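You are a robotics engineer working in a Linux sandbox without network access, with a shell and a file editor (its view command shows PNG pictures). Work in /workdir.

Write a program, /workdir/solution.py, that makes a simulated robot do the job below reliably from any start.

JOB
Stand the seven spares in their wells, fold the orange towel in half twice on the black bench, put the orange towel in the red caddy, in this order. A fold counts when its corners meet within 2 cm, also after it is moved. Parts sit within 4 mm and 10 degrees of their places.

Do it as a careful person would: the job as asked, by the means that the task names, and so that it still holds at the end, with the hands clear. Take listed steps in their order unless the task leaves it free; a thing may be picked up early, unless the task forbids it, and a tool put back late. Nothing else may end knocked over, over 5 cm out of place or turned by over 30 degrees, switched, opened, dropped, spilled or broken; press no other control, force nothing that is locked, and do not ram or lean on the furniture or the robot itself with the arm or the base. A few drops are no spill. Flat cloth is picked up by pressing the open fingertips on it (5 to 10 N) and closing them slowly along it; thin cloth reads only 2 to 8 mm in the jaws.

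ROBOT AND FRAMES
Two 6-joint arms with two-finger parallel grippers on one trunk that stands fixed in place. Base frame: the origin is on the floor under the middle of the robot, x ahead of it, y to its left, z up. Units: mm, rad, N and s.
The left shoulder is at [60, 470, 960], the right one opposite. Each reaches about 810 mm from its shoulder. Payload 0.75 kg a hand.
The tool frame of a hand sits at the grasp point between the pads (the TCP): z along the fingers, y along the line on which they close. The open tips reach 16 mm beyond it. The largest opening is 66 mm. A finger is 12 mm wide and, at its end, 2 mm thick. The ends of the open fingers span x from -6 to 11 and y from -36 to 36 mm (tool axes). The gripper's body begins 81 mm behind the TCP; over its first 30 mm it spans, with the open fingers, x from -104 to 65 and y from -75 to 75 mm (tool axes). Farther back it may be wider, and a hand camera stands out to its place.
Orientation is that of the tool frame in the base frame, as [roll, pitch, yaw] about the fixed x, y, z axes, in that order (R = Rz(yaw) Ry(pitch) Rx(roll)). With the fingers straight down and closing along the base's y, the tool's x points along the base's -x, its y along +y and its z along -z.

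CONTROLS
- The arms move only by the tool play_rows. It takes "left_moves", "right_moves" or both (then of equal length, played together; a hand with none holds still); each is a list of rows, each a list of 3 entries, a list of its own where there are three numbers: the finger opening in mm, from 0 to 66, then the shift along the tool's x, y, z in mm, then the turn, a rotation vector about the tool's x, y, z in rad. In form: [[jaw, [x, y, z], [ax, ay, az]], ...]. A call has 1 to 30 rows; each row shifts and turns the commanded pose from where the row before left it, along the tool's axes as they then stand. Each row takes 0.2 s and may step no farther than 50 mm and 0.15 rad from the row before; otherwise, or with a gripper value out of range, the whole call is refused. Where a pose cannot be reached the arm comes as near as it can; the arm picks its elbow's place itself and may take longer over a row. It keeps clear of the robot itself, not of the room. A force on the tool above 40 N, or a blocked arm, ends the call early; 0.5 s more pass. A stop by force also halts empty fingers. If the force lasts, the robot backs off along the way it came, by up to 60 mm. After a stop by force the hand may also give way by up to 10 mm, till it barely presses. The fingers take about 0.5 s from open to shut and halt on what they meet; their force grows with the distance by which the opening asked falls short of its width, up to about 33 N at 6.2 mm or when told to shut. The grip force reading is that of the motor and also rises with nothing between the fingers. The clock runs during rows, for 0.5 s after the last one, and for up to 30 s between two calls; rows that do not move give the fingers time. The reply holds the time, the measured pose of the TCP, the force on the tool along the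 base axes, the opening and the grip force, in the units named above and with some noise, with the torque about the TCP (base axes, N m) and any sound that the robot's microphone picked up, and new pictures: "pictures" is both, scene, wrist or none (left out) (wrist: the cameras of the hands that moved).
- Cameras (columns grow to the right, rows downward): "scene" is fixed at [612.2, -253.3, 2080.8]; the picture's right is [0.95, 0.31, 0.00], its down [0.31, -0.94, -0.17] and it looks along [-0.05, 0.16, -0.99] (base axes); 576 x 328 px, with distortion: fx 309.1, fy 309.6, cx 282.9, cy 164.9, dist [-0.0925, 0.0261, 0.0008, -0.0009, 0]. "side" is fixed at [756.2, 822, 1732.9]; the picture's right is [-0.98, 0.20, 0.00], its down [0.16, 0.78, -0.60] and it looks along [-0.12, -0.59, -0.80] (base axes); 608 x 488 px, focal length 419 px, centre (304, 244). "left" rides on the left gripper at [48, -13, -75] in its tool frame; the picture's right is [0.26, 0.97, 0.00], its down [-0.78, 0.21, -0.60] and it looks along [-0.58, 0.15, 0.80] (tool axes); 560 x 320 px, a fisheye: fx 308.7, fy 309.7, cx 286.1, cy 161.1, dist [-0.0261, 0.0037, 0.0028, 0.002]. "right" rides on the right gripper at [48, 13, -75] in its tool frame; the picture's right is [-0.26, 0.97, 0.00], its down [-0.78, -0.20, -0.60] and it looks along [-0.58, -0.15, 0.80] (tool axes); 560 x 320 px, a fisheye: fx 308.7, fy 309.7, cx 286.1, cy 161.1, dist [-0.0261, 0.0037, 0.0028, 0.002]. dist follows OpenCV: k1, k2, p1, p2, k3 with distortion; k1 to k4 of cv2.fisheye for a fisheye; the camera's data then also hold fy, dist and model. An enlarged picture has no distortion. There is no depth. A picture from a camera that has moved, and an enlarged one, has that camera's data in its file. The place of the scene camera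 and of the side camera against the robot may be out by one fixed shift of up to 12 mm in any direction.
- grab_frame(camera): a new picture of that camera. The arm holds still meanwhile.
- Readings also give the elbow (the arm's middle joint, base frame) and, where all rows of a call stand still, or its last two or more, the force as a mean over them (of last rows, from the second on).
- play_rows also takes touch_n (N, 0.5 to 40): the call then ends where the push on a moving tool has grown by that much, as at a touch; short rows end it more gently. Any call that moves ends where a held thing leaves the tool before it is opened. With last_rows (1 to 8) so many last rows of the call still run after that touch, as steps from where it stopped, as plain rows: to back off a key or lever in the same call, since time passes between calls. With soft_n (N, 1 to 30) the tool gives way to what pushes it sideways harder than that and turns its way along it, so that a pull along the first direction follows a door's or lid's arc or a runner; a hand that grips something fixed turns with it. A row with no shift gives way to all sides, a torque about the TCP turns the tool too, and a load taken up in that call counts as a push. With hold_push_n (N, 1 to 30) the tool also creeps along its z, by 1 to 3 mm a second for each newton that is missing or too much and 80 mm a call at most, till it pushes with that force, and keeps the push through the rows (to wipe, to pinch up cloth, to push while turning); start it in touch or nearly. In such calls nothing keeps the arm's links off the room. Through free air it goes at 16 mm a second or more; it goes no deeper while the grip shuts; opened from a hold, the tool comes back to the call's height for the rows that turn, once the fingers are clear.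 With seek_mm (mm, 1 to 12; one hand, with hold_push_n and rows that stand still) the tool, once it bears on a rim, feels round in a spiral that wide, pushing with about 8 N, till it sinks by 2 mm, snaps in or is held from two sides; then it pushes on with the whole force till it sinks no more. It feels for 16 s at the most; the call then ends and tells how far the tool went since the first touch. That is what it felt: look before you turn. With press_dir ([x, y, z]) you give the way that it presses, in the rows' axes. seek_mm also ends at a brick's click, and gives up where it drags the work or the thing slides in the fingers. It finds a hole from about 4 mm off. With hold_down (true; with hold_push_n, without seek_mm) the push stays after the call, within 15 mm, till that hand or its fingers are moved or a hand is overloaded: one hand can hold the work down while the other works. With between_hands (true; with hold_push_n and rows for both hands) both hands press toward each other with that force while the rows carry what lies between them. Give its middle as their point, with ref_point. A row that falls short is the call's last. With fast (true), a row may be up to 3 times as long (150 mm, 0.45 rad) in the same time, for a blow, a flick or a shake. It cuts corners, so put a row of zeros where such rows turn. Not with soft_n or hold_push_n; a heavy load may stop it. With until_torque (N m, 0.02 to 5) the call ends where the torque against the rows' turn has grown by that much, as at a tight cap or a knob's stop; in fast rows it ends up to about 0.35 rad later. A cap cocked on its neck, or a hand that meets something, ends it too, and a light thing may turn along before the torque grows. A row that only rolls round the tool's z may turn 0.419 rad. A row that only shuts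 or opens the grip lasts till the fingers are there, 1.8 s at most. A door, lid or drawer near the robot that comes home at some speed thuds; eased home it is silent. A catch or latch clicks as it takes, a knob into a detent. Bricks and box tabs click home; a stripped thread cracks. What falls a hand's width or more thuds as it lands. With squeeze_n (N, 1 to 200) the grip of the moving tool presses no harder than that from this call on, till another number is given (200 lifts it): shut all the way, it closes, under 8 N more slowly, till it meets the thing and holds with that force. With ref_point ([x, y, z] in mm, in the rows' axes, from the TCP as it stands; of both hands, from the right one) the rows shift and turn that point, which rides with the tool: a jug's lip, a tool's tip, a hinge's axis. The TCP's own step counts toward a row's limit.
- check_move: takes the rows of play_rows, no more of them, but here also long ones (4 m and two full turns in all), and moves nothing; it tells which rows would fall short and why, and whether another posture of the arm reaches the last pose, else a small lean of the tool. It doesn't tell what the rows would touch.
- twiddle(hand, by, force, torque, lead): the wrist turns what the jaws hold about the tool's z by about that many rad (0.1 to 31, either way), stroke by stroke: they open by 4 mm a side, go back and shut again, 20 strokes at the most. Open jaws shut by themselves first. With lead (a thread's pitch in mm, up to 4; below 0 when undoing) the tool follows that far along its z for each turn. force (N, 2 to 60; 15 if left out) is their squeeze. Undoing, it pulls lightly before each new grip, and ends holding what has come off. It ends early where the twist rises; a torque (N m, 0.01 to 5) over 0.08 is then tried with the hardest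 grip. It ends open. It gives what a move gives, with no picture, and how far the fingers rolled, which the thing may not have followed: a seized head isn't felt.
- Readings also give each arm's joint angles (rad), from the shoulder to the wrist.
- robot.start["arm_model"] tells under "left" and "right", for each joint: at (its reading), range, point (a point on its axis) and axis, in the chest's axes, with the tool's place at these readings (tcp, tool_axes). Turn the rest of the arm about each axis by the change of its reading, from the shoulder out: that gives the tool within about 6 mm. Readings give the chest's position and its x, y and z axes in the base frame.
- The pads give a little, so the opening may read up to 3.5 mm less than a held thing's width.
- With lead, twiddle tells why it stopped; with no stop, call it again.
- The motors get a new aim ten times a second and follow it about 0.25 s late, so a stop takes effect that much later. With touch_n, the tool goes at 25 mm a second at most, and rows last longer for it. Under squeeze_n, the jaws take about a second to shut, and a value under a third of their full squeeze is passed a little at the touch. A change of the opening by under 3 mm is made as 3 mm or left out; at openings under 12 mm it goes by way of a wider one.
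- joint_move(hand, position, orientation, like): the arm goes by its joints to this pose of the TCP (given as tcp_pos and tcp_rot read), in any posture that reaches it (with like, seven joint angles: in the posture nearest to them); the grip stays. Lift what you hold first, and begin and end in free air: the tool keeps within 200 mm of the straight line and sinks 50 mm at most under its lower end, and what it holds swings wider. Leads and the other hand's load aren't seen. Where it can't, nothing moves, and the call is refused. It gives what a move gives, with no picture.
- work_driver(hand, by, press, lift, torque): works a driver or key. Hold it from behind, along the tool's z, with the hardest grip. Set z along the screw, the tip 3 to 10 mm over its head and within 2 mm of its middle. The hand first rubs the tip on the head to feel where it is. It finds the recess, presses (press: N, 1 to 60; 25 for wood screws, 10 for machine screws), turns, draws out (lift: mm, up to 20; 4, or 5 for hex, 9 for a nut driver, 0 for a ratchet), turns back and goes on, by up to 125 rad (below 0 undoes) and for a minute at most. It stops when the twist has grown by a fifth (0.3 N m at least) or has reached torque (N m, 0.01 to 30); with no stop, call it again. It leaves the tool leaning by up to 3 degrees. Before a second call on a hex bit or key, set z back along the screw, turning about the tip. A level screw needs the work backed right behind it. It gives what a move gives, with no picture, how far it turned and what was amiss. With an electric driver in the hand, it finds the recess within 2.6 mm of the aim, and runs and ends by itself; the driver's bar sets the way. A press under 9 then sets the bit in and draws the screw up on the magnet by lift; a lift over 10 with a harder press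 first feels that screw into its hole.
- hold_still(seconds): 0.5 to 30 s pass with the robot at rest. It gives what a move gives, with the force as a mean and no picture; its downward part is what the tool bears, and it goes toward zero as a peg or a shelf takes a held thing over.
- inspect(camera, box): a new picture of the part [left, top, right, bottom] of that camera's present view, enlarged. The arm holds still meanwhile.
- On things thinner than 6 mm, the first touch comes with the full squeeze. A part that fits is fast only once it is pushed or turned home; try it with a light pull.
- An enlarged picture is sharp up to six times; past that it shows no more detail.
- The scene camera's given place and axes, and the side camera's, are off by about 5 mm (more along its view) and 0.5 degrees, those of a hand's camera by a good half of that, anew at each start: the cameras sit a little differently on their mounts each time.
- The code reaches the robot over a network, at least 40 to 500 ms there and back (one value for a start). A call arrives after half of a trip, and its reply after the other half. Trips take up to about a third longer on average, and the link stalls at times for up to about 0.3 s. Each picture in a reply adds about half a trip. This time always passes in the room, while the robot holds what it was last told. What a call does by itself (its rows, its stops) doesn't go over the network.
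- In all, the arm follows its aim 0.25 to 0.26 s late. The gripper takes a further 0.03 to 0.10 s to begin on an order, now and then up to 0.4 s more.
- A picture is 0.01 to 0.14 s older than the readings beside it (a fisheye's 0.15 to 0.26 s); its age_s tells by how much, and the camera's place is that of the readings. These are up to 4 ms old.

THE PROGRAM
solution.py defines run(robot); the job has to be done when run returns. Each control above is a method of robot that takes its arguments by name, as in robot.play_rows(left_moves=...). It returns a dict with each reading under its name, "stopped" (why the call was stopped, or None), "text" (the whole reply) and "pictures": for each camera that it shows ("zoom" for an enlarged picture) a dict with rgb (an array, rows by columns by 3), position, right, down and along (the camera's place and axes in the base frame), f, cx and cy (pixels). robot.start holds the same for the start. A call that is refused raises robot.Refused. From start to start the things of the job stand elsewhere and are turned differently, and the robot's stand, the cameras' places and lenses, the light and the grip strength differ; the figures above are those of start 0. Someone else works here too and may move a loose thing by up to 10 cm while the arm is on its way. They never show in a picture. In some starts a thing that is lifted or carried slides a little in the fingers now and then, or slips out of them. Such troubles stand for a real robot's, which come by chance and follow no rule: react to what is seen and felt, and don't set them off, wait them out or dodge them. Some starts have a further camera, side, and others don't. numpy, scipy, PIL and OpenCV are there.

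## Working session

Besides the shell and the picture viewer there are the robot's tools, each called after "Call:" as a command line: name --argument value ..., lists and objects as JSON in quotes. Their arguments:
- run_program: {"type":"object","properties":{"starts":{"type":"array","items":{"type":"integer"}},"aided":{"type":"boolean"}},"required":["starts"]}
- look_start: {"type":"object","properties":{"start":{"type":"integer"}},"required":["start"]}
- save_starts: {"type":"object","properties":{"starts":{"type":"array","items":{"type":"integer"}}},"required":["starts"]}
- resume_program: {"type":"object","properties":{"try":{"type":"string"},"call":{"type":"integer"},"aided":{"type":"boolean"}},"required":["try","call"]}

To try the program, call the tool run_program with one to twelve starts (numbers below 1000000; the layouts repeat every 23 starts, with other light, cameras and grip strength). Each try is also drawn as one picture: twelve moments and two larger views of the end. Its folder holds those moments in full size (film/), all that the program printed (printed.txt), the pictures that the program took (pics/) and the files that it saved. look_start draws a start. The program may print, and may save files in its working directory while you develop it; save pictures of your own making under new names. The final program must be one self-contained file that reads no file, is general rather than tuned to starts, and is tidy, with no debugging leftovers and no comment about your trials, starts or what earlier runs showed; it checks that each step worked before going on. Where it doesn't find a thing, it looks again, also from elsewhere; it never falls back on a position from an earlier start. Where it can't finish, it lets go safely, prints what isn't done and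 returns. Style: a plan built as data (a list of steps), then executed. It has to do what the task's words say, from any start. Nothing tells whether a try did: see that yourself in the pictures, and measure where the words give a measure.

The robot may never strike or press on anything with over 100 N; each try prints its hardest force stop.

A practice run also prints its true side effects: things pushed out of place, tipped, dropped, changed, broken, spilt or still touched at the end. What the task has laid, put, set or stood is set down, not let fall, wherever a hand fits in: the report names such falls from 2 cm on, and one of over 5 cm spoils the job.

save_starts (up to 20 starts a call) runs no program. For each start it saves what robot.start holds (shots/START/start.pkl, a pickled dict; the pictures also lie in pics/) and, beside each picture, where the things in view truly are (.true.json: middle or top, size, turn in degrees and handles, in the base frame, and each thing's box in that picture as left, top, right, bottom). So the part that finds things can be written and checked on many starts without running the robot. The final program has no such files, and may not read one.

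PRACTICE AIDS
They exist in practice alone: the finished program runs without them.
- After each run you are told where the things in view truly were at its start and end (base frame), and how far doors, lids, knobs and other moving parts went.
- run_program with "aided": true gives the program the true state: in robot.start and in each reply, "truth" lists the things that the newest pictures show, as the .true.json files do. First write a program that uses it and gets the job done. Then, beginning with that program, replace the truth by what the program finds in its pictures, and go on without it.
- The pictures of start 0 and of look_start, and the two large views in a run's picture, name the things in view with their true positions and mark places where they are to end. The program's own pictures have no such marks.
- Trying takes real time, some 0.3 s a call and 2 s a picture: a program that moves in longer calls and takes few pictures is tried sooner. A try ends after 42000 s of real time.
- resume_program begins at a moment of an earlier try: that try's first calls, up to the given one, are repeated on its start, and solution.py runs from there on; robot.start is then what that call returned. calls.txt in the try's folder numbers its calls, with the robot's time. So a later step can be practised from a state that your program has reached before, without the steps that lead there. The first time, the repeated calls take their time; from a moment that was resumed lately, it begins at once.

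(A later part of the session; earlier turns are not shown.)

```bash
cd /workdir && cat src/38_cloth.py src/40_fingers.py src/50_kinematics.py src/60_survey.py
```

```text
# ---------------------------------------------------------------- the bench and the towel in pictures

BENCH_SIZE = np.array([680.0, 1180.0])
TOWEL_LENGTH, TOWEL_WIDTH = 400.0, 250.0
STRIPE_FROM_END = 50.0
CLOTH = 4.0  # what a layer adds to the height


class Plan:
    """A level grid of points, to see a picture as if from straight above."""

    def __init__(self, frame, half, step):
        self.frame, self.step, self.low = frame, step, -np.array(half, float)
        x, y = np.meshgrid(*[np.arange(-h, h + step / 2, step) for h in half])
        self.points = frame(np.dstack([x, y, 0 * x]))

    def of(self, view, image):
        pixels = view.pixels(self.points)
        return (sample(image, pixels).T * in_sight(view, pixels, 1).T).T

    def place(self, cells):
        cells = np.reshape(cells, (-1, 2))
        return self.frame(np.column_stack([cells * self.step + self.low, np.zeros(len(cells))]))

    def at(self, image, points):
        return sample(image, (self.frame.inverse()(points)[None, :, :2] - self.low) / self.step)[0]

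    def disc(self, radius):
        size = 2 * int(radius / self.step) + 1
        return cv2.getStructuringElement(cv2.MORPH_ELLIPSE, (size, size))


class Outline:
    """Four corners, counterclockwise from the near right one; the long sides are the near and the far one."""

    def __init__(self, corners):
        self.corners = np.array(corners, float)
        self.middle = self.corners.mean(axis=0)
        a, b, c, d = self.corners
        self.along = unit(c + d - a - b)
        self.across = np.cross(self.along, UP)
        self.length = float((c + d - a - b) @ self.along / 2)
        self.widths = np.array([b - a, c - d]) @ self.across

    @classmethod
    def rectangle(cls, frame, size):
        return cls(frame(np.column_stack([-CORNER_SIGNS * size / 2, np.zeros(4)])))

    @classmethod
    def around(cls, points, away):
        """The least rectangle round the points, with its near side opposite to the direction away."""
        middle, sides, angle = cv2.minAreaRect(points[:, :2].astype(np.float32))
        across = level(math.radians(angle + 90 * (sides[0] > sides[1])))
        frame = Pose(at_height(middle, points[0, 2]), about_z(heading(across * np.sign(across @ away))))
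        return cls.rectangle(frame, sorted(sides))

    def sides(self):
        return zip(self.corners, np.roll(self.corners, -1, axis=0))

    def depth(self, points):
        """How far inside the points lie; negative outside."""
        inward = np.cross(UP, unit(np.roll(self.corners, -1, axis=0) - self.corners))
        return np.min(np.asarray(points) @ inward.T - np.sum(self.corners * inward, axis=1), axis=-1)


def largest_blob(mask):
    _, labels, stats, _ = cv2.connectedComponentsWithStats(mask.astype(np.uint8), connectivity=4)
    return labels == 1 + (np.argmax(stats[1:, cv2.CC_STAT_AREA]) if len(stats) > 1 else 0)


@per_view
def orangeness(view):
    """How much of each pixel is the towel's orange, from 0 to 1."""
    r, g, b = np.moveaxis(balanced(view) + 0.12, -1, 0)
    hue = (g - b) / np.maximum(r - b, 1e-3)
    glaring = view.rgb[..., 0] > 235
    return ramp((g - b) / g, 0.06, 0.2) * ramp(hue, 0.22, 0.34) * np.maximum(ramp(hue, 0.9, 0.75), glaring)


def spot_bench(view, caddy):
    """The bench's top: the rectangle of its size, with the caddy on it, whose sides lie best on edges."""
    light = np.log(view.rgb.mean(axis=2, dtype=np.float32) + 20)
    best = (-np.inf, None)
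    for angle in np.radians(np.arange(-25, 25.1, 0.5)):
        plan = Plan(caddy * Pose(R=about_z(angle)), BENCH_SIZE - CADDY_HALF, 5.0)
        picture, total, middle = plan.of(view, light), 0, []
        for flat, size, low in zip((picture, picture.T), BENCH_SIZE, plan.low):
            steps = np.clip((flat[:, 2:] - flat[:, :-2]) * (flat[:, 2:] * flat[:, :-2] > 0), -0.2, 0.2).sum(axis=0)
            span = int(size / plan.step)
            score = steps[:-span] - 0.5 * ndimage.minimum_filter1d(steps, 7)[span:]
            total += score.max()
            middle.append(low + (np.argmax(score) + 1) * plan.step + size / 2)
        best = max(best, (total, plan.frame * Pose([*middle, 0])), key=lambda b: b[0])
    return Outline.rectangle(best[1], BENCH_SIZE)


def cloth_side(view, start, end, thickness, reach):
    """The towel's border near the line from start to end, with the cloth to its left: its two ends, or None."""
    along, middle = unit(end - start), (start + end) / 2
    outward = np.cross(along, UP)
    height = thickness if (view.pose.p - middle) @ outward < 0 else min(thickness / 3, 5)
    plan = Plan(Pose(middle + UP * height, about_z(heading(outward))), (reach + 4, length(end - start) / 2), 0.5)
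    orange = cv2.blur(plan.of(view, 2 * orangeness(view) - 1), (1, 5))[::4]
    sums = np.cumsum(orange, axis=1)
    step = (2 * sums[:, 8:-8] - sums[:, :-16] - sums[:, 16:]) / 16
    clear = step.max(axis=1) > 0.62
    stations, offsets = np.linspace(0, 1, len(step))[clear], np.argmax(step, axis=1)[clear] * 0.5 - reach
    if clear.mean() < 0.25:
        return None
    line = np.array([0, np.median(offsets)])
    for width in (8, 4, 2, 2):
        line = np.polyfit(stations, offsets, 1, w=1 / (1 + ((offsets - np.polyval(line, stations)) / width) ** 2))
    return start + outward * line[1], end + outward * line.sum()


def crossing(first, second):
    (a, b), (c, d) = first, second
    return a + (b - a) * np.cross(c - a, d - c)[2] / np.cross(b - a, d - c)[2]


def spot_towel(view, bench):
    """The outline of the towel, open or folded, in an overview; None if there is none."""
    plan = Plan(Pose(bench.middle + 5 * UP, about_z(heading(bench.across))), BENCH_SIZE / 2 + 20, 2.0)
    orange = plan.of(view, orangeness(view) * (balanced(view)[..., 0] > 1.15)) > 0.5
    solid = cv2.morphologyEx(cv2.medianBlur(orange.astype(np.uint8), 5), cv2.MORPH_CLOSE, plan.disc(16))
    body = largest_blob(cv2.morphologyEx(solid, cv2.MORPH_OPEN, plan.disc(40)))
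    if not solid[body].all():
        return None
    rough = Outline.around(plan.place(np.argwhere(body)[:, ::-1]) - 5 * UP, bench.across + 0.3 * bench.along)
    outline = rough
    for reach in (45, 12):
        sides = [(a + 10 * unit(b - a), b - 10 * unit(b - a)) for a, b in outline.sides()]
        sides = [cloth_side(view, *side, 4e5 / (rough.length * rough.widths[0]), reach) or side for side in sides]
        outline = Outline([crossing(sides[i - 1], sides[i]) for i in range(4)])
    inside = outline.depth(plan.points)
    cloth = largest_blob(solid)
    outline.misfit = float(np.sum(cloth & (inside < -6)) + np.sum(~cloth & (inside > 6))) * plan.step ** 2
    return outline


def roughness(view, towel, points):
    """How much the shading tells of wrinkles round these points of the open towel."""
    plan = Plan(Pose(towel.middle + 4 * UP, about_z(heading(towel.across))), (150, 225), 2.0)
    plain = cv2.erode((plan.of(view, orangeness(view)) > 0.9).astype(np.float32), plan.disc(6))
    light = plan.of(view, np.log(view.rgb[..., :2].mean(axis=2, dtype=np.float32) + 10))
    fine, broad = (cv2.GaussianBlur(light * plain, (0, 0), blur) / (cv2.GaussianBlur(plain, (0, 0), blur) + 1e-6)
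                   for blur in (2, 7))
    shade = cv2.GaussianBlur(np.abs(fine - broad) * plain, (0, 0), 3)
    return plan.at(cv2.GaussianBlur(cv2.dilate(shade, plan.disc(24)), (0, 0), 4), points) / np.percentile(shade, 99.5)


# ---------------------------------------------------------------- the gripper's shape

FINGER_SECTIONS = np.array([  # z, least x, greatest x, thickness; tool axes
    [16.5, -5, 5, 2], [2, -6, 10, 6], [-13, -8, 14.5, 11], [-28, -10, 18.5, 17],
    [-43, -12, 23, 23], [-49, -13, 29, 24], [-57, -14, 31, 24], [-66, -15, 28, 24], [-81, -17, 28, 24]])


def finger_shade(view, camera, width, margin):
    """Mask of the pixels that the fingers hide; camera is the camera's pose in the tool's axes."""
    mask, to_camera = np.zeros(view.rgb.shape[:2], np.uint8), camera.inverse()
    for side in (-1, 1):
        rings = [[(x, side * (width / 2 + y), z) for x in (low, high) for y in (0, thick)]
                 for z, low, high, thick in FINGER_SECTIONS]
        for near, far in zip(rings, rings[1:]):
            pixels = np.clip(view.lens(to_camera(near + far)), -8000, 8000)
            cv2.fillConvexPoly(mask, cv2.convexHull(np.round(pixels).astype(np.int32)), 1)
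    size = 2 * int(round(margin * view.focal[0] / 100)) + 1
    return cv2.dilate(mask, cv2.getStructuringElement(cv2.MORPH_ELLIPSE, (size, size)))


def hand_boxes(jaw):
    """The fingers, the gripper's body, its camera and the wrist, as least and greatest corners in the tool's axes."""
    boxes = [((-104, -75, -115), (65, 75, -81)), ((25, -35, -90), (66, 35, -62)), ((-70, -70, -270), (70, 70, -115))]
    sections = np.column_stack([np.interp(np.arange(0, 8.1, 0.5), np.arange(9), column) for column in FINGER_SECTIONS.T])
    for near, far in zip(sections, sections[1:]):
        _, low, high, thick = (near + far) / 2
        for y in (jaw / 2, -jaw / 2 - thick):
            boxes.append(((low, y, far[0]), (high, y + thick, near[0])))
    return np.array(boxes, float)


def box_corners(boxes):
    return np.concatenate([boxes[:, pick, [0, 1, 2]] for pick in itertools.product((0, 1), repeat=3)])


def box_gap(boxes, points):
    """The least distance of these points from the boxes; negative where one is inside."""
    if len(points) == 0:
        return np.inf
    beyond = np.maximum(boxes[:, 0] - points[:, None], points[:, None] - boxes[:, 1])
    return float(np.min(np.linalg.norm(np.maximum(beyond, 0), axis=2) + np.minimum(beyond.max(axis=2), 0)))


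# ---------------------------------------------------------------- arm kinematics

class Linkage:
    """The geometry of one arm: waist, shoulder, elbow and a three-axis wrist."""

    def __init__(self, model, chest):
        joints = [i for i, (low, high) in enumerate(model["range"]) if high > low]
        undo, points, axes = Pose(chest), [], []
        for i in joints:
            point, axis = np.array(model["point"][i]), unit(model["axis"][i])
            points.append(undo(point))
            axes.append(np.round(undo.R @ axis))
            back = turn(-axis * model["at"][i])
            undo = undo * Pose(point - back @ point, back)
        self.joints, self.points = joints, np.array(points)
        self.signs, self.axes = np.sum(axes, axis=1), np.abs(axes)
        self.limits = np.sort(np.array(model["range"])[joints] * self.signs[:, None])
        self.tcp = undo(model["tcp"])
        self.shoulder = self.points[1]
        self.upper = self.points[2] - self.points[1]
        self.fore = length(self.points[4] - self.points[2])
        self.hand = length(self.tcp - self.points[4])
        self.span = length(self.upper) + self.fore

    def chain(self, q):
        """The tool's pose, and each joint's place and axis, at these joint angles."""
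        pose, points, axes = Pose(), [], []
        for point, axis, angle in zip(self.points, self.axes, q):
            points.append(pose(point))
            axes.append(pose.R @ axis)
            R = turn(axis * angle)
            pose = pose * Pose(point - R @ point, R)
        return pose * Pose(self.tcp), np.array(points), np.array(axes)

    def forward(self, q):
        return self.chain(q)[0]

    def jacobian(self, q, point=None):
        pose, points, axes = self.chain(q)
        return np.vstack([np.cross(axes, (pose.p if point is None else point) - points).T, axes.T])

    def inverse(self, pose):
        """Joint angles for a tool pose, with the elbow up and the wrist bent downward."""
        wrist = pose.p - self.hand * pose.R[:, 2] - self.shoulder
        upper, slant = length(self.upper), math.atan2(self.upper[0], self.upper[2])
        far = float(np.clip(length(wrist), 60.0, self.span - 2))
        bend = math.acos((far ** 2 - upper ** 2 - self.fore ** 2) / (2 * upper * self.fore))
        lift = math.atan2(self.fore * math.sin(bend), upper + self.fore * math.cos(bend))
        waist, elbow = heading(wrist), bend + slant
        shoulder = math.atan2(length(wrist[:2]), wrist[2]) - lift - slant
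        W = (about_z(waist) @ turn([0, shoulder + elbow, 0])).T @ pose.R
        return np.array([waist, shoulder, elbow, math.atan2(W[1, 2], W[0, 2]),
                         math.acos(np.clip(W[2, 2], -1, 1)), math.atan2(W[2, 1], -W[2, 0])])

    def ease(self, pose):
        """How far the pose is from the limits of the arm, in rad; negative where it can't be held well."""
        q = self.inverse(pose)
        stretch = (self.span - 8 - length(pose.p - self.hand * pose.R[:, 2] - self.shoulder)) / 100
        return float(min(np.min(q - self.limits[:, 0]) - 0.12, np.min(self.limits[:, 1] - q) - 0.12,
                         q[4] - 0.2, 1.9 - abs(q[3]), stretch))


# ---------------------------------------------------------------- calibration

def carried(lever):
    """Maps a nudge about one point to the same motion about a point that lies lever away."""
    shift = np.eye(6)
    shift[:3, 3:] = np.cross(np.eye(3), lever).T
    return shift


def in_axes(R):
    return np.kron(np.eye(2), R)


class Survey:
    """Joint least-squares estimate of the joints' offsets, the cameras' mounts, the bench's height and the landmarks."""

    JITTER = np.diag([0.35, 0.35, 0.35, 0.002, 0.002, 0.002]) ** 2

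    def __init__(self, links):
        self.links, self.blocks, self.sightings = links, {}, []
        self.mean, self.sigma, self.x = np.zeros(0), np.zeros(0), np.zeros(0)
        self.spread = np.zeros((0, 0))
        for hand in links:
            self.declare(("joints", hand), np.zeros(6), [0.02, 0.02, 0.02, 0.05, 0.04, 0.05])
            self.declare(("base", hand), np.zeros(3), [3.0, 3.0, 2.0])
            self.declare(("mount", hand), np.zeros(6), [2.5, 2.5, 3.0, 0.006, 0.006, 0.006])
        self.declare(("mount", "scene"), np.zeros(6), [9, 9, 14, 0.01, 0.01, 0.01])

    def declare(self, key, mean, sigma):
        self.blocks[key] = slice(len(self.x), len(self.x) + len(mean))
        self.mean, self.x = np.append(self.mean, mean), np.append(self.x, mean)
        self.sigma = np.append(self.sigma, sigma)
        self.spread = block_diag(self.spread, np.diag(np.square(sigma)))

    def __getitem__(self, key):
        return self.x[self.blocks[key]]

    @property
    def bench(self):
        return float(self["bench"][0])

    def new_landmark(self, pose, sigma=30.0):
        """Registers a thing that stands on the bench and returns its key."""
        if "bench" not in self.blocks:
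            self.declare("bench", [pose.p[2]], [60.0])
        key = ("landmark", len(self.blocks))
        self.declare(key, [pose.p[0], pose.p[1], heading(pose.R[:, 0])], [sigma, sigma, 0.2])
        return key

    def landmark(self, key):
        x, y, angle = self[key]
        return Pose([x, y, self.bench], about_z(angle))

    def camera(self, source):
        """The true pose of the camera that took a picture, and how the unknowns nudge it."""
        name, q, given = source
        mount = given.nudged(self["mount", name])
        if q is None:
            return mount, {("mount", name): np.eye(6)}
        q = q + self["joints", name]
        tool = self.links[name].forward(q)
        pose = tool * mount
        return pose.shifted(self["base", name]), {("mount", name): in_axes(tool.R), ("base", name): np.eye(6, 3),
                                                  ("joints", name): self.links[name].jacobian(q, pose.p)}

    def slope(self, source, point, key=None):
        """How the unknowns nudge a thing at this point against the camera."""
        camera, nudges = self.camera(source)
        slope = np.zeros((6, len(self.x)))
        for block, nudge in nudges.items():
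            slope[:, self.blocks[block]] = -carried(point - camera.p) @ nudge
        slope[2, self.blocks["bench"]] = 1
        if key:
            slope[[0, 1, 5], self.blocks[key]] = np.eye(3)
        return slope

    def jitter(self, view, point):
        shift = carried(point - view.pose.p)
        return shift @ self.JITTER @ shift.T * (0.1 if view.source[1] is None else 1.0)

    def freedom(self, view, point, key=None, extra=None):
        """How far from its expected pose a thing may appear in this picture."""
        slope = self.slope(view.source, point, key)
        spread = 2 * (slope @ self.spread @ slope.T + self.jitter(view, point))
        return np.linalg.cholesky(spread if extra is None else spread + extra @ extra.T)

    def add(self, key, fit):
        """Takes in a sighting of a landmark and solves anew."""
        view, to_camera = fit.view, in_axes(fit.view.pose.R.T)
        soften = np.linalg.inv(np.eye(6) + fit.firmness @ self.jitter(view, fit.pose.p))
        self.sightings.append((key, view.source, view.pose.inverse() * fit.pose,
                               to_camera @ soften @ fit.firmness @ to_camera.T, to_camera @ soften @ fit.push))
        self.solve()
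        self.refresh(view)

    def refresh(self, view):
        view.pose = self.camera(view.source)[0]
        return view

    def withdraw(self, view):
        """Forgets what was seen in this picture."""
        self.sightings = [sighting for sighting in self.sightings if sighting[1] is not view.source]
        self.solve()

    def solve(self):
        for _ in range(6):
            if self.improve() < 0.02:
                break

    def improve(self):
        normal, push = np.diag(self.sigma ** -2.0), (self.mean - self.x) / self.sigma ** 2
        for sighting in self.sightings:
            key, source, seen, firmness, pull = sighting
            camera, thing = self.camera(source)[0], self.landmark(key)
            slope = in_axes(camera.R.T) @ self.slope(source, thing.p, key)
            pull = pull - firmness @ (camera.inverse() * thing).minus(seen)
            misfit = pull @ np.linalg.solve(firmness + np.diag([1e-3] * 3 + [10.0] * 3), pull)
            weight = 1.0 if sighting is self.sightings[-1] else 1 / (1 + misfit / 30)
            normal += weight * slope.T @ firmness @ slope
            push += weight * slope.T @ pull
        self.spread = np.linalg.inv(normal)
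        step = self.spread @ push
        self.x = self.x + step
        return float(np.max(np.abs(step) / self.sigma))
```

```bash
cd /workdir && cat src/70_rig.py src/80_scene.py
```

```text
# ---------------------------------------------------------------- moving and looking

HANDS = ("left", "right")
OPEN = 66.0
FINGERS_DOWN = np.diag([-1.0, 1.0, -1.0])


class Unfinished(Exception):
    """A step can't be completed."""


class Mishap(Exception):
    """A move went otherwise than planned; the step may be tried again after a new look."""


def hand_axes(facing, lean=(0.0, 0.0, 0.0)):
    """Fingers down with the camera looking along the heading facing, then leaned so that the tips swing along lean."""
    return turn(np.cross(lean, UP)) @ about_z(facing) @ FINGERS_DOWN


class Arm:
    """One arm's state. Poses are true ones, save aim, which is the pose last commanded."""

    def __init__(self, name, link, survey):
        self.name, self.link, self.survey = name, link, survey
        self.jaw, self.aim, self.trim = OPEN, None, np.zeros(6)
        self.least_width = None  # the opening under which what it holds is lost
        self.sag = np.array([0.011, 0.055, 0.009])
        self.doubt = np.diag([0, 0, 0, 0, 0, 0, 0.003, 0.015, 0.002]) ** 2

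    def read(self, reply):
        self.read_pose = Pose(reply[self.name + "_tcp_pos"],
                              Rotation.from_euler("xyz", reply[self.name + "_tcp_rot"]).as_matrix())
        self.q = self.link.inverse(self.read_pose)
        self.width = reply[self.name + "_width"]
        self.force = np.array(reply.get(self.name + "_mean force", reply[self.name + "_contact_force"]))

    @property
    def offsets(self):
        return self.survey["joints", self.name]

    @property
    def pose(self):
        return self.link.forward(self.q + self.offsets).shifted(self.survey["base", self.name])

    def joints_for(self, pose):
        """What the joints read when the tool truly stands at this pose."""
        return self.link.inverse(pose.shifted(-self.survey["base", self.name])) - self.offsets

    def loads(self, q):
        """How far each of the sag's terms lets the joints hang below their command."""
        loads = np.zeros((6, 3))
        loads[1, :2] = 1.0, length((self.link.chain(q)[1][4] - self.link.shoulder)[:2]) / 1000 - 0.4
        loads[2, 2] = math.sin(q[1] + q[2])
        return loads

    def stiction(self, q):
        """By how much each joint trails its command, in rad; the shoulder's friction grows with its load."""
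        return np.array([4, max(11 + 30 * self.loads(q)[1, 1], 6), 5, 1.5, 1.5, 3.5]) / 1000

    def droop(self, q):
        return self.loads(q) @ self.sag

    def command(self, pose):
        q = self.joints_for(pose)
        return q - self.droop(q)

    @property
    def goal(self):
        """The true pose that the present command asks for."""
        q = self.link.inverse(self.aim) - self.trim
        return self.link.forward(q + self.droop(q) + self.offsets).shifted(self.survey["base", self.name])

    def row(self, q, jaw):
        """The row that takes the command to these joint angles and this opening; None keeps either as it is."""
        step = np.zeros(6) if q is None else (self.aim.inverse() * self.link.forward(q)).minus(Pose())
        step /= max(1, length(step[:3]) / 49, length(step[3:]) / 0.145)
        self.aim = self.aim * Pose().nudged(step)
        if jaw is not None:
            self.jaw, self.least_width = float(np.clip(jaw, 0, OPEN)), None
        return [self.jaw, np.round(step[:3], 4).tolist(), np.round(step[3:], 6).tolist()]

    def forget_aim(self):
        """Guesses the command from the readings, after the robot has changed it by itself."""
        self.aim, self.trim = self.link.forward(self.q - self.droop(self.q)), np.zeros(6)
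        self.doubt = block_diag(np.diag([12, 12, 12, 0.025, 0.025, 0.025]) ** 2, self.doubt[6:, 6:])

    def learn_aim(self):
        """With the hand at rest in free air, corrects the command and the sag by the readings."""
        q = self.link.inverse(self.aim) - self.trim
        jacobian = self.link.jacobian(q)
        slope = np.column_stack([np.eye(6), jacobian @ self.loads(q)])
        noise = jacobian * (0.004 + 0.5 * (self.stiction(q) - np.abs(self.trim)))
        gain = self.doubt @ slope.T @ np.linalg.inv(slope @ self.doubt @ slope.T + noise @ noise.T)
        step = gain @ jacobian @ (self.q - q - self.droop(q))
        self.aim, self.sag = self.aim.nudged(step[:6]), self.sag + step[6:]
        self.doubt = self.doubt - gain @ slope @ self.doubt

    def ease(self, *poses):
        return min(self.link.ease(pose) for pose in poses)

    def radius(self, points):
        return np.linalg.norm((np.asarray(points) - self.link.shoulder)[..., :2], axis=-1)

    def outward(self, point):
        return unit(at_height(np.asarray(point) - self.link.shoulder, 0))

    def polar(self, pose):
        """A pose as bearing, radius and height round the waist, with the hand's lean and spin against that bearing."""
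        away = pose.p - self.link.shoulder
        R = about_z(-heading(away)) @ pose.R
        axis = np.cross(-UP, R[:, 2])
        swing = unit(axis) * math.atan2(length(axis), -R[2, 2])
        return np.array([heading(away), length(away[:2]), pose.p[2], swing[0], swing[1],
                         heading(-(turn(-swing) @ R)[:, 0])])

    def from_polar(self, polar):
        bearing, radius, z, swing_x, swing_y, spin = polar
        return Pose(at_height(self.link.shoulder + radius * level(bearing), z),
                    about_z(bearing) @ turn([swing_x, swing_y, 0]) @ about_z(spin) @ FINGERS_DOWN)

    def line_to(self, end):
        start = self.goal
        return lambda s: start.toward(end, s)

    def swing_to(self, *stops):
        polars = np.array([self.polar(pose) for pose in (self.goal, *stops)])
        return lambda s: self.from_polar([np.interp(s * len(stops), range(len(polars)), part) for part in polars.T])

    def raised(self, pose, by):
        """The pose lifted, and drawn in as far as the arm's reach asks."""
        pose = pose.shifted(UP * by)
        wrist = pose.p - self.link.hand * pose.R[:, 2] - self.link.shoulder
        excess = length(wrist[:2]) - math.sqrt((self.link.span - 10) ** 2 - wrist[2] ** 2)
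        return pose.shifted(-max(excess, 0) * unit(at_height(wrist, 0)))

    def rest_pose(self):
        """Folded over the robot's own stand, out of the overhead camera's way."""
        return self.from_polar([-math.copysign(1.45, self.link.shoulder[1]), 230, self.link.shoulder[2] + 70, 0, 0, 0])


class Rig:
    """The robot's controls, in calibrated terms."""

    def __init__(self, robot):
        self.robot, start = robot, robot.start
        links = {hand: Linkage(start["arm_model"][hand], start["chest position"]) for hand in HANDS}
        self.survey = Survey(links)
        self.arms = [Arm(hand, links[hand], self.survey) for hand in HANDS]
        self.lenses = {name: View(picture) for name, picture in start["pictures"].items()}
        self.read(start)
        for arm in self.arms:
            arm.forget_aim()
            arm.mount = arm.read_pose.inverse() * self.lenses[arm.name].pose

    def read(self, reply):
        self.reply = reply
        for arm in self.arms:
            arm.read(reply)

    def play(self, commands, jaws=None, **options):
        """Plays lists of joint commands, one list per arm, with a list of openings for all."""
        first, count = 0, len(next(iter(commands.values())))
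        jaws = [None] * count if jaws is None else jaws
        while first < count:
            part = slice(first, first + 30)
            moves = {arm.name + "_moves": list(map(arm.row, joints[part], jaws[part])) for arm, joints in commands.items()}
            self.read(self.robot.play_rows(**moves, **options))
            stopped = self.reply["stopped"]
            if "hold_push_n" not in options and any(length(arm.aim.p - arm.read_pose.p) > 50 for arm in commands):
                stopped = stopped or "the arm did not follow"
            if stopped:
                note("STOPPED", stopped[:90], [arm.width for arm in commands])
            for arm in commands:
                if stopped or "hold_push_n" in options or "out of reach" in self.reply["text"]:
                    arm.forget_aim()
            for arm in commands:
                if arm.least_width and arm.width < arm.least_width:
                    arm.least_width = None
                    raise Mishap(f"the {arm.name} hand lost its hold")
            if stopped and "held thing" not in stopped:
                raise Mishap(stopped)
            first += int(re.search(r"row (\d+)", stopped + " row 30")[1]) if stopped else 30

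    def follow(self, paths, speed=200.0, rest=1, touching=False, **options):
        """Moves arms together along paths, each a function from 0..1 to true poses, easing in and out."""
        marks = np.linspace(0, 1, 41)
        cost = np.full(40, 1e-6)
        for path in paths.values():
            poses = [path(s) for s in marks]
            steps = np.array([b.minus(a) for a, b in zip(poses, poses[1:])])
            cost = np.maximum.reduce([cost, np.linalg.norm(steps[:, :3], axis=1) / (0.2 * speed),
                                      np.linalg.norm(steps[:, 3:], axis=1) / min(0.125, speed / 1000)])
        total = np.append(0, np.cumsum(cost))
        count = int(math.ceil(total[-1])) + 2
        pace = np.minimum(1, np.minimum(np.arange(count) + 1, count - np.arange(count)) / 3)
        stations = np.interp(np.cumsum(pace) / pace.sum() * total[-1], total, marks)
        commands = {}
        for arm, path in paths.items():
            before, commands[arm] = arm.command(path(0)), []
            for s in stations:
                q = arm.command(path(s))
                slack = arm.stiction(q)
                arm.trim, before = np.clip(arm.trim + 300 * slack * (q - before), -slack, slack), q
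                commands[arm].append(q + arm.trim)
            commands[arm] += commands[arm][-1:] * rest
        self.play(commands, **options)
        if not touching:
            for arm in paths:
                arm.learn_aim()

    def line(self, arm, pose, speed=120.0, **options):
        self.follow({arm: arm.line_to(pose)}, speed, **options)

    def swing(self, arm, pose, speed=210.0, **options):
        self.follow({arm: arm.swing_to(pose)}, speed, **options)

    def settle(self, goals, within=1.5, tries=4):
        """Corrects the commands till each arm stands at its goal."""
        for _ in range(tries):
            errors = {arm: goal.minus(arm.pose) for arm, goal in goals.items()}
            paths = {arm: arm.line_to(arm.goal.nudged(0.8 * error)) for arm, error in errors.items()
                     if length(error * [1, 1, 0.5, 40, 40, 40]) > within}
            if not paths:
                return
            self.follow(paths, 60.0)

    def grip(self, arms, jaw, rows=3, **options):
        self.play({arm: [None] * rows for arm in arms}, [jaw] * rows, **options)

    def press(self, arm, force, rows):
        """Lets the hand creep straight down till it pushes with this force."""
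        self.play({arm: [None] * rows}, hold_push_n=force, press_dir=(-arm.aim.R[2]).tolist())

    def park(self, *arms):
        """Draws arms up and in, then round to their rest."""
        paths = {}
        for arm in arms:
            rest = arm.rest_pose()
            if length(arm.pose.p - rest.p) > 40:
                paths[arm] = arm.swing_to(arm.from_polar([arm.polar(arm.goal)[0], *arm.polar(rest)[1:]]), rest)
        if paths:
            self.follow(paths, 210.0, rest=0)

    def calibrated(self, view, arm):
        """Gives a picture its camera's true pose and, for a hand's camera, the fingers' shade."""
        view.source = (arm.name, arm.q, arm.mount) if arm else ("scene", None, self.lenses["scene"].pose)
        self.survey.refresh(view)
        if arm:
            view.hidden = finger_shade(view, arm.pose.inverse() * view.pose, arm.width, 2.5)
        return view

    def look(self, arm=None):
        """A new picture from an arm's camera, or from the overhead one."""
        name = arm.name if arm else "scene"
        reply = self.robot.grab_frame(camera=name)
        return self.with_pose(View(reply["pictures"][name]), arm)

    def with_pose(self, view, arm):
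        if arm:
            arm.q = arm.link.inverse(view.pose * arm.mount.inverse())
        return self.calibrated(view, arm)

    def enlarged(self, middle, half, arm=None):
        name = arm.name if arm else "scene"
        size = self.lenses[name].size
        middle = np.clip(middle, 0, size)
        box = np.concatenate([np.maximum(middle - half, 0), np.minimum(middle + half, size)])
        reply = self.robot.inspect(camera=name, box=[int(round(v)) for v in box])
        return self.with_pose(View(reply["pictures"]["zoom"]), arm)

    def zoom(self, points, arm=None, margin=15.0):
        """An enlarged picture that takes in these points."""
        wide = self.calibrated(copy.copy(self.lenses[arm.name if arm else "scene"]), arm)
        pixels = wide.pixels(np.atleast_2d(points))
        pad = margin * wide.focal[0] / length(np.mean(np.atleast_2d(points), axis=0) - wide.pose.p)
        half = np.maximum(np.ptp(pixels, axis=0) / 2 + pad, wide.size / 12)
        return self.enlarged((pixels.min(axis=0) + pixels.max(axis=0)) / 2, half, arm)

    def overview(self, points):
        """A sharp overhead picture of these points, stitched from enlarged tiles."""
        wide = self.calibrated(copy.copy(self.lenses["scene"]), None)
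        pixels = np.clip(wide.pixels(points), 0, wide.size)
        half, rim = wide.size / [12, 8.6], 5
        counts = np.ceil((np.ptp(pixels, axis=0) + 1) / (2 * (half - rim)))
        low = (pixels.min(axis=0) + pixels.max(axis=0)) / 2 - counts * (half - rim)
        tiles = np.unique((pixels - low) // (2 * (half - rim)), axis=0)
        return stitched([self.enlarged(low + (2 * tile + 1) * (half - rim), half) for tile in tiles])


# ---------------------------------------------------------------- the workplace

class Workplace:
    """What is known of the bench and the things on it."""

    def __init__(self, robot):
        self.rig = Rig(robot)
        self.survey, self.arms = self.rig.survey, self.rig.arms
        self.caddy_key = self.top = self.towel = self.roughness = None
        self.spares, self.seated, self.handled = {}, set(), set()
        self.false_places, self.bad_spots = [], []
        self.hop = self.held = None

    @property
    def bench(self):
        return self.survey.bench

    @property
    def caddy(self):
        return self.survey.landmark(self.caddy_key)


def caddy_corners(pose):
    return pose(np.column_stack([CORNER_SIGNS * CADDY_HALF, np.full(4, CADDY_RIM / 2)]))


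def find_caddy(work):
    """Finds the caddy, and by it the bench's height, from overhead."""
    rig = work.rig
    for _ in range(3):
        rig.park(*rig.arms)
        for rough in spot_caddy(rig.look())[:3]:
            view = rig.zoom(caddy_corners(rough), margin=30)
            ray = np.append(unit(rough.p - view.pose.p), np.zeros(3))
            fit = fit_caddy(view, rough, np.column_stack([loose(6, 6, 0, 0.01, 0.03), 40 * ray]))
            if fit.score > 0.45:
                work.caddy_key = work.survey.new_landmark(fit.pose)
                work.survey.add(work.caddy_key, fit)
                return
    raise Unfinished("the red caddy was not found")


def find_bench(work):
    """Finds the bench's top, which arms reach it, and the towel on it."""
    work.top = spot_bench(work.rig.look(), work.caddy)
    work.arms = [arm for arm in work.rig.arms if work.top.depth(arm.link.shoulder) > -600]
    find_towel(work)


def find_towel(work):
    """Finds the towel's outline from overhead, and how wrinkled it is where."""
    rig = work.rig
    for _ in range(3):
        rig.park(*rig.arms)
        work.top = Outline([at_height(corner, work.bench) for corner in work.top.corners])
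        rough = spot_towel(rig.look(), work.top)
        if rough:
            view = rig.zoom(rough.corners, margin=60)
            work.towel = towel = spot_towel(view, work.top) or rough
            work.roughness = lambda points: roughness(view, towel, points)
            tag(what="towel", corners=towel.corners)
            note("towel", towel.corners[:, :2].ravel(), towel.length, towel.widths, towel.misfit)
            return view
    raise Unfinished("the orange towel was not found")


def sight_caddy(work, view):
    """Fits the caddy in a picture and, where that works, improves the calibration by it."""
    fit = fit_caddy(view, work.caddy, work.survey.freedom(view, work.caddy.p, work.caddy_key))
    good = fit.score > 0.45 and fit.share > 0.12 and fit.strain < 6
    note("caddy", view.source[0], fit.score, fit.share, fit.strain, good)
    if good:
        work.survey.add(work.caddy_key, fit)
    return good


def aimed(arm, eye, target, roll=0.0):
    """The tool pose that puts the hand's camera at eye with the target showing between the fingertips."""
    sight = arm.mount.R @ unit([0.0, -0.2, 1.0])
    wanted = unit(target - eye)
    R = hand_axes(heading(wanted))
    axis = np.cross(R @ sight, wanted)
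    R = turn(wanted * roll) @ turn(unit(axis) * math.asin(length(axis))) @ R
    return Pose(eye - R @ arm.mount.p, R)


def calibration_pose(work, arm, target, steepest):
    """The reachable view of a target that tells most about the arm, or else the one that looks down most steeply."""
    survey, bearing = work.survey, heading(target - arm.link.shoulder)
    best = (-np.inf, None)
    for swing, radius, height, roll in itertools.product(
            (-0.9, -0.45, 0, 0.45, 0.9), (220, 330, 440, 540), (230, 320, 410), (-0.7, 0, 0.7)):
        eye = at_height(arm.link.shoulder + radius * level(bearing + swing), work.bench + height)
        pose = aimed(arm, eye, target, roll)
        steepness = height / length(target - eye)
        if arm.ease(pose) < 0.1 or steepness < 0.38 or not in_free_air(work, arm, pose):
            continue
        slope = survey.slope((arm.name, arm.link.inverse(pose), arm.mount), eye)[:, :survey.blocks["mount", "scene"].start]
        spread = slope @ survey.spread[:slope.shape[1], :slope.shape[1]] @ slope.T
        gain = np.linalg.slogdet(spread + survey.JITTER)[1] - length(target - eye) / 500
        best = max(best, (min(steepness, 0.85) - abs(roll) - abs(swing) if steepest else gain, pose), key=lambda b: b[0])
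    return best[1]


def in_free_air(work, arm, pose):
    """Whether a hand at this pose is well clear of the bench's things, the robot's stand and the other arm's rest."""
    others = [other.rest_pose().p for other in work.rig.arms if other is not arm]
    over_stand = pose.p[0] < 260 and abs(pose.p[1]) < 700
    return (pose.p[2] > work.bench + (200 if over_stand else 145) and length((pose.p - others[0])[:2]) > 330
            and length((pose.p - arm.link.shoulder)[:2]) > 200)


def calibrate(work, arm, count=6):
    """Looks at the caddy from several sides to learn the arm's joint offsets and its camera's mount."""
    rig, views = work.rig, []
    for attempt in range(count + 4):
        target = work.caddy([0, 60 - 7 * attempt, RACK_TOP])
        with contextlib.suppress(Mishap):
            rig.swing(arm, calibration_pose(work, arm, target, steepest=attempt == 0), rest=2)
        far = length(arm.pose.p - target) > 400
        view = rig.zoom(caddy_corners(work.caddy), arm, 40 if views else 90) if far else rig.look(arm)
        if sight_caddy(work, view):
            views.append(view)
        if len(views) == count:
            break
    if len(views) < 4:
        raise Unfinished(f"the {arm.name} hand's camera can't make out the caddy")
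    for view in views:
        work.survey.withdraw(view)
        sight_caddy(work, work.survey.refresh(view))


def calibrate_arms(work):
    for arm in sorted(work.arms, key=lambda arm: arm.radius(work.caddy.p)):
        calibrate(work, arm)
        work.rig.park(arm)
```

```bash
cd /workdir && cat src/82_stock.py src/84_hops.py src/95_plan.py dev/x_base.py dev/y1.py
```

```text
# ---------------------------------------------------------------- taking stock

ARM_REACH = 830.0
FALLEN = ["lying", "upside down"]


def seat_of(caddy, name):
    return caddy * Pose(at_height(well_mouth(name), CADDY_FLOOR))


def on_surfaces(work, points):
    """The points dropped onto what lies under them: the bench, the towel, the caddy's floor or its rack."""
    points, local = np.array(points, float), work.caddy.inverse()(points)
    in_caddy = np.all(np.abs(local[..., :2]) < CADDY_HALF, axis=-1)
    points[..., 2] = work.bench + np.where(in_caddy, np.where(local[..., 1] > RACK_EDGE, RACK_TOP, CADDY_FLOOR),
                                           CLOTH * (work.towel.depth(points) > 0))
    return points


def places_near(work, centre, radius, step=3.5):
    grid = Plan(Pose(centre), (radius, radius), step).points.reshape(-1, 3)
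    return on_surfaces(work, grid[np.linalg.norm(grid - centre, axis=1) <= radius])


def places_in_reach(work, step):
    places = places_near(work, work.top.middle, length(BENCH_SIZE) / 2 + 60, step)
    nearest = np.min([arm.radius(places) for arm in work.arms], axis=0)
    return places[(work.top.depth(places) > -30) & (nearest < ARM_REACH)]


def look_over(work, points):
    """An overhead picture of these points and of what stands on them, with the arms out of the way."""
    work.rig.park(*work.rig.arms)
    points = np.atleast_2d(points)
    return work.rig.overview(np.concatenate([points + [x, y, z] for x, y in 30 * CORNER_SIGNS for z in (0, 90)]))


def refit_spare(view, shape, pose, slack):
    """Fits a spare near a pose, letting it lean a little."""
    return fit_spare(view, shape, pose, carried(pose.p - shape.middle(pose)) @ loose(slack, slack, 1.5, 0.02, 0.06))


def search_spare(work, view, name, places, stances):
    """Fits of a spare on these places, leaving out those of other spares and those that proved false."""
    shape = SPARES[name]
    taken = [SPARES[other].middle(pose) for other, pose in work.spares.items() if other != name]
    taken += [place for other, place in work.false_places if other == name]
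    return [fit for fit in spot_spare(view, shape, places, stances, 4 + len(taken) // 3)
            if all(length((shape.middle(fit.pose) - place)[:2]) > 15 for place in taken)]


def likeliest(fits, least):
    return max((fit for fit in fits if fit.likeness >= least), key=lambda fit: fit.likeness, default=None)


def take_stock(work):
    """Looks from overhead where the towel is, and the spares that aren't in their wells yet."""
    find_towel(work)
    names = [name for name in SPARES if name not in work.seated]
    before = {name: work.spares.pop(name) for name in names if name in work.spares}
    if before:
        view = look_over(work, [pose.p for pose in before.values()])
        for name, pose in before.items():
            fit = refit_spare(view, SPARES[name], pose, 3.0)
            note("stock", name, fit.likeness, fit.pose.p - pose.p) if fit.likeness < LIKELY else None
            if fit.likeness >= LIKELY:
                work.spares[name] = fit.pose
    missing = [name for name in names if name not in work.spares]
    if not missing:
        return
    view, places = look_over(work, places_in_reach(work, 40.0)), places_in_reach(work, 4.0)
    fits = {name: search_spare(work, view, name, places, ["standing"]) for name in missing}
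    for name in sorted(missing, key=lambda name: -max([fit.likeness for fit in fits[name]], default=0)):
        free = [fit for fit in fits[name] if all(length(fit.pose.p - pose.p) > 15 for pose in work.spares.values())]
        if not likeliest(free, 0.55 if name in work.handled else LIKELY):
            free += search_spare(work, view, name, places, FALLEN)
        best = likeliest(free, 0.7 * LIKELY)
        note("found", name, best and (best.likeness, best.pose))
        if best:
            work.spares[name] = best.pose


def search_from_hands(work, name):
    """Looks for a spare with the hands' cameras, from several places over the bench."""
    places = places_in_reach(work, 4.0)
    for arm in work.arms:
        work.rig.park(*[other for other in work.rig.arms if other is not arm])
        middle = heading(work.top.middle - arm.link.shoulder)
        for swing, radius in itertools.product(np.arange(-1.2, 1.3, 0.4), (380, 640)):
            target = at_height(arm.link.shoulder + radius * level(middle + swing), work.bench)
            pose = aimed(arm, target + 340 * UP - 130 * arm.outward(target), target)
            if work.top.depth(target) > -60 and arm.ease(pose) > 0 and in_free_air(work, arm, pose):
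                work.rig.swing(arm, pose, rest=2)
                near = places[np.linalg.norm(places - target, axis=1) < 220]
                best = likeliest(search_spare(work, work.rig.look(arm), name, near, ["standing"] + FALLEN), 1.2 * LIKELY)
                note("sweep", name, target, best and (best.likeness, best.pose))
                if best:
                    work.spares[name] = best.pose
                    return
    if not work.false_places:
        raise Unfinished(f"the {name} was not found")
    work.false_places.clear()
    raise Mishap(f"the {name} was not found")


# ---------------------------------------------------------------- planning how to carry a spare

FINGER_GAP = 8.0
STAND = np.array([130.0, 200.0, -125.0])  # the front, side and top of the robot's stand, from a shoulder
Hop = collections.namedtuple("Hop", "cost arm name grasp start goal")


def obstacles(work, but=None):
    """Points on the caddy and on the spares."""
    rack = [(x, y, RACK_TOP) for x in np.arange(-165, 166, 7.5) for y in np.arange(RACK_EDGE, CADDY_HALF[1], 7.5)]
    corners = np.column_stack([CORNER_SIGNS * CADDY_HALF, np.full(4, CADDY_RIM)])
    rim = [line_edge(corners[i - 1], corners[i], 6)[0] for i in range(4)]
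    things = [pose(SPARES[name].spots[0]) for name, pose in work.spares.items() if name != but]
    return np.concatenate([work.caddy(np.concatenate([rack, *rim]))] + things)


def clearance(work, arm, tool, boxes, points):
    """How far a hand at this pose stays from the points, the bench and the robot's stand."""
    corners = tool(box_corners(boxes))
    stand = np.max((corners - arm.link.shoulder) * [1, np.sign(arm.link.shoulder[1]), 1] - STAND, axis=1)
    near = np.all((points > corners.min(axis=0) - 25) & (points < corners.max(axis=0) + 25), axis=1)
    return min(box_gap(boxes, tool.inverse()(points[near])), stand.min(), corners[:, 2].min() - work.bench + 3)


def width_in(shape, grasp):
    """How wide the spare is where the fingers pass it."""
    if not shape.round:
        return 2 * float(np.abs(grasp.R[:2, 1]) @ shape.half)
    return 2 * max(max(band[2:4]) for band in shape.bands if band[1] > grasp.p[2] - 17)


def jaw_for(shape, grasp):
    return min(OPEN, width_in(shape, grasp) + 2 * FINGER_GAP)


def awkwardness(work, arm, tool, boxes, points):
    """The cost of working at this pose; infinite where the arm can't take it or the hand doesn't fit."""
    if abs(tool.R[2, 1]) > 0.3 or tool.R[2, 2] > -0.1 or arm.ease(tool) < 0:
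        return np.inf
    ease, spin = arm.ease(tool, arm.raised(tool, 90)), arm.polar(tool)[5]
    room = clearance(work, arm, tool, boxes, points) if ease >= 0 and abs(spin) < 2.4 else 0
    lean = math.acos(min(-tool.R[2, 2], 1)) + 2 * abs(tool.R[2, 1])
    return np.inf if room < 1 else 10 * max(0.12 - ease, 0) + 0.2 * spin ** 2 + 8 / min(room, 20) + lean * (1.5 * lean + 0.5)


def twins(shape, pose, any_turn=False):
    """The poses, turned about its own axis, in which a spare looks the same."""
    count = 24 if shape.round or any_turn else 4 if shape.half[0] == shape.half[1] else 2
    return [pose * Pose(R=about_z(2 * math.pi * i / count)) for i in range(count)]


def grasps(work, shape, pose):
    """Ways to hold a spare that rests at this pose, as poses of the tool in the spare's axes, each with a cost."""
    upright = pose.R[2, 2] > 0.8
    pitches = range(0, 81, 10) if upright else range(-170, 181, 10)
    sides = [0] if shape.round else [side * 90 + skew for side in range(len(set(shape.half))) for skew in (0, -20, 20)]
    holds = [(shape.grip_height if upright else shape.height * (0.6 + 0.25 * pose.R[2, 2]), 0, 0.0)]
    holds += [(shape.height - 8, 0, 2.0), (shape.height - 8, 9, 4.0)] if upright else [(shape.grip_height, 8, 0.5)]
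    for (height, short, cost), pitch, side in itertools.product(holds, np.radians(pitches), np.radians(sides)):
        grasp = Pose(UP * height, hand_axes(side, level(side) * pitch)) * Pose(-UP * short)
        yield grasp, cost + 10 * abs(wrap(side, math.pi / 2))


def plan_hop(work, name, goals, arms=None):
    """The easiest way to take a spare to one of these poses, or None."""
    shape, points, best = SPARES[name], obstacles(work, name), None
    starts = twins(shape, work.spares[name])
    for arm, (grasp, cost) in itertools.product(arms or work.arms, grasps(work, shape, work.spares[name])):
        boxes, ends = hand_boxes(jaw_for(shape, grasp)), []
        for poses in (starts, goals):
            if cost < (best.cost if best else np.inf):
                costs = [awkwardness(work, arm, pose * grasp, boxes, points) for pose in poses]
                cost += min(costs)
                ends.append(poses[int(np.argmin(costs))])
        if cost < (best.cost if best else np.inf):
            best = Hop(cost, arm, name, grasp, *ends)
    return best


def free_spot(work, name, arms, radius):
    """A flat place to put a spare down, clear of the others and about this far from each of these arms."""
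    places = places_in_reach(work, 8.0)
    on_towel = work.towel.depth(places)
    cost = np.max([np.abs(arm.radius(places) - radius) for arm in arms], axis=0) / 70
    cost += 6 * ramp(work.top.depth(places), 80, 20) + 6 * ramp(np.abs(on_towel), 42, 26)
    cost += 8 * ramp(Outline.rectangle(work.caddy, 2 * CADDY_HALF).depth(places), -90, -30)
    cost[on_towel > 0] += 5 * work.roughness(places[on_towel > 0])
    for other, pose in work.spares.items():
        cost += 6 * (other != name) * ramp(np.linalg.norm(places - SPARES[other].middle(pose), axis=1), 150, 50)
    for spot in work.bad_spots:
        cost += 2 * ramp(np.linalg.norm(places - spot, axis=1), 60, 20)
    return Pose(places[np.argmin(cost)])


def next_hop(work, name):
    """The next carry on a spare's way to its well: into it, to where both arms reach, or to a handier stance."""
    shape, pose, arms = SPARES[name], work.spares[name], work.arms
    upright = pose.R[2, 2] > 0.8
    direct = plan_hop(work, name, twins(shape, seat_of(work.caddy, name))) if upright else None
    relay = free_spot(work, name, arms, 560 if len(arms) > 1 else 470)
    if direct and (direct.cost < 6 or length(relay.p - pose.p) < 60):
        return direct
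    hop = plan_hop(work, name, twins(shape, relay, any_turn=True) if shape.round else handy_turns(work, shape, relay))
    for arm in arms:
        hop = hop or direct or plan_hop(work, name, twins(shape, free_spot(work, name, [arm], 450), True), [arm])
    for arm in arms:
        spot = free_spot(work, name, [arm], 430)
        spot = spot * Pose(R=about_z(heading(arm.outward(spot.p))))
        lying = [spot * Pose(R=about_z(angle)) * rest for angle in np.arange(6) * math.pi / 3
                 for rest in shape.stances["lying"]]
        hop = hop or (None if upright else plan_hop(work, name, sum((twins(shape, goal) for goal in lying), []), [arm]))
    return hop


def handy_turns(work, shape, spot):
    """A carton's poses on a spot with a side about square to the arm that serves the rack."""
    bearing = heading(rack_arm(work).outward(spot.p))
    return [spot * Pose(R=about_z(bearing + quarter * math.pi / 2 + skew)) for quarter in range(4) for skew in (0, -0.2, 0.2)]


def rack_arm(work):
    return min(work.arms, key=lambda arm: arm.radius(work.caddy.p))


# ---------------------------------------------------------------- the plan

TRIES = 6
Step = collections.namedtuple("Step", "what action arguments", defaults=[()])

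PLAN = [
    Step("find the red caddy", find_caddy),
    Step("find the bench and the towel", find_bench),
    Step("calibrate the arms by the caddy", calibrate_arms),
    *[Step(f"stand the {name} in its well", seat_spare, (name,)) for name in SPARES],
]


def carry_out(work, step):
    """Does a step; after a mishap, frees the hands and tries it again."""
    for attempt in range(TRIES):
        try:
            if attempt:
                free_hands(work)
            return step.action(work, *step.arguments)
        except (Mishap, work.rig.robot.Refused) as mishap:
            note("MISHAP", step.what, mishap)
            print(f"While trying to {step.what}: {mishap}")
    raise Unfinished(f"it went wrong {TRIES} times")


def run(robot):
    work = Workplace(robot)
    for index, step in enumerate(PLAN):
        try:
            carry_out(work, step)
        except Unfinished as reason:
            print(f"Stopped: {reason}. Not done: {'; '.join(step.what for step in PLAN[index:])}.")
            return
    print("The job is done.")


import pickle, time, os
LOG=[]
class Rec:
    def __init__(s,robot):
        s.r=robot; s.start=robot.start; s.last=robot.start; s.Refused=robot.Refused
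        LOG.append(('start',{},s.strip(robot.start)))
    def strip(s,d):
        o=dict(d); o['pictures']={c:{k:(cv2.imencode('.png',v[...,::-1])[1] if k=='rgb' else v) for k,v in p.items()} for c,p in (d.get('pictures') or {}).items()}
        return o
    def __getattr__(s,n):
        f=getattr(s.r,n)
        def g(**k):
            t=time.time(); d=f(**k); o=s.strip(d); o['wall']=time.time()-t; LOG.append((n,k,o))
            if 'left_tcp_pos' in d: s.last=d
            return d
        return g
def save(): pickle.dump(LOG,open('log.pkl','wb'))
def tag(**k): LOG[-1][2].update(k)
def rpose(d,h): return Pose(d[h+'_tcp_pos'],Rotation.from_euler('xyz',d[h+'_tcp_rot']).as_matrix())
def xtool(yaw,tilt=0,side=0):
    return about_z(yaw)@turn([side,0,0])@turn([0,-tilt,0])@np.diag([-1.,1,-1])
def xrows(a,b,jaw,step=40,astep=0.12):
    w=turn_of(a.R.T@b.R)
    n=int(max(1,np.ceil(length(b.p-a.p)/step),np.ceil(length(w)/astep)))
    out=[];R=a.R
    for i in range(n):
        out.append([float(jaw),(R.T@(b.p-a.p)/n).tolist(),(w/n).tolist()]); R=R@turn(w/n)
    return out
class X:
    def __init__(s,r,h): s.r=r; s.h=h; s.c=rpose(r.last,h); s.jaw=66
    def go(s,T,still=2,step=40,**k):
        rows=xrows(s.c,T,s.jaw,step)+[[s.jaw,[0,0,0],[0,0,0]]]*still
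        while len(rows)>30: s.r.play_rows(**{s.h+'_moves':rows[:30]}); rows=rows[30:]
        d=s.r.play_rows(**{s.h+'_moves':rows},**k); s.c=T; tag(cmd=(s.h,T.p,T.R)); return d
    def jm(s,T):
        d=s.r.joint_move(hand=s.h,position=T.p.tolist(),orientation=Rotation.from_matrix(T.R).as_euler('xyz').tolist()); s.c=T; tag(cmd=(s.h,T.p,T.R)); return d
def xzoom(r,cam,view,P,rad):
    px=view.pixels(np.array(P,float)); h=rad*view.focal[0]/length(np.array(P)-view.pose.p)
    b=[px[0]-h,px[1]-h,px[0]+h,px[1]+h]
    b=[int(round(np.clip(v,0,m))) for v,m in zip(b,list(view.size)*2)]
    try: return r.inspect(camera=cam,box=b)
    except r.Refused as e: print('refused',b,e)
def truths(d): return {t['name']+('T' if 'top' in t else ''):t for t in d.get('truth',[])}
import warnings; warnings.filterwarnings("ignore",message="Gimbal")
def fmt(a):
    if isinstance(a,Pose): return fmt(a.p)+fmt(np.degrees(Rotation.from_matrix(a.R).as_euler('xyz')))
    if isinstance(a,(float,np.floating)): return '%.2f'%a
    if isinstance(a,np.ndarray): return np.array2string(a,precision=1,suppress_small=True,max_line_width=200).replace('\n','')
    if isinstance(a,(list,tuple)): return '('+' '.join(fmt(x) for x in a)+')'
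    return str(a)
def note(*a):
    n=sum(1 for x in LOG if x[0] not in('start','check_move'))
    NOTES.append('[%d] '%n+' '.join(fmt(x) for x in a))
NOTES=[]
def save():
    pickle.dump(LOG,open('log.pkl','wb')); open('notes.txt','w').write('\n'.join(NOTES)+'\n')
TN={'grease pot':'grease pot','descaler bottle':'small descaler bottle','thermostat carton':'yellow thermostat carton','drain valve':'drain valve','anode rod':'anode rod','sealant stick':'sealant stick','lamp carton':'blue lamp carton'}
def tspare(T,n):
    t=T[TN[n]]; return Pose(t['centre'][:2]+[t['foot_top_z'][0]],about_z(np.radians(t['yaw']+90)))
_wp=Rig.with_pose
def _wp2(self,view,arm):
    v=_wp(self,view,arm); tag(vpose=(v.pose.p,v.pose.R),arm=arm and arm.name,tool=arm and (arm.pose.p,arm.pose.R),width=arm and arm.width,bench=self.survey.bench if 'bench' in self.survey.blocks else None); return v
Rig.with_pose=_wp2
import types,io
class _P(pickle.Pickler):
    def persistent_id(s,o):
        if isinstance(o,Rec): return 'ROBOT'
        if isinstance(o,(type,types.FunctionType)) and globals().get(o.__name__) is o: return o.__name__
def ncalls(): return BASE[0]+sum(1 for x in LOG if x[0] not in('start','check_move'))
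BASE=[0]
def checkpoint(w,label=''):
    n=ncalls()
    with open(f'ck{n}.pkl','wb') as f: _P(f).dump(w)
    note('CHECKPOINT',n,label)
def restore(r,run,n):
    class U(pickle.Unpickler):
        def persistent_load(s,i): return r if i=='ROBOT' else globals()[i]
    w=U(open(f'/workdir/runs/{run}/ck{n}.pkl','rb')).load(); BASE[0]=n; return w
def note(*a): NOTES.append('[%d] '%ncalls()+' '.join(fmt(x) for x in a))
import traceback
def tnote(label=''):
    T={}
    for n,k,o in LOG: T.update(truths(o))
    return T
_read=Rig.read
def run(robot):
    r=Rec(robot)
    try:
        w=Workplace(r)
        for step in PLAN[:globals().get('UPTO',99)]:
            t=time.time(); c=time.process_time(); note('STEP',step.what)
            try: carry_out(w,step)
            except Unfinished as e: note('UNFINISHED',e); print('UNFINISHED',step.what,e); break
            note('took',time.time()-t,time.process_time()-c)
            rough=w.roughness; w.roughness=None; checkpoint(w,step.what); w.roughness=rough
    except Exception: note(traceback.format_exc()); print(traceback.format_exc()[-600:])
    finally: save()
```

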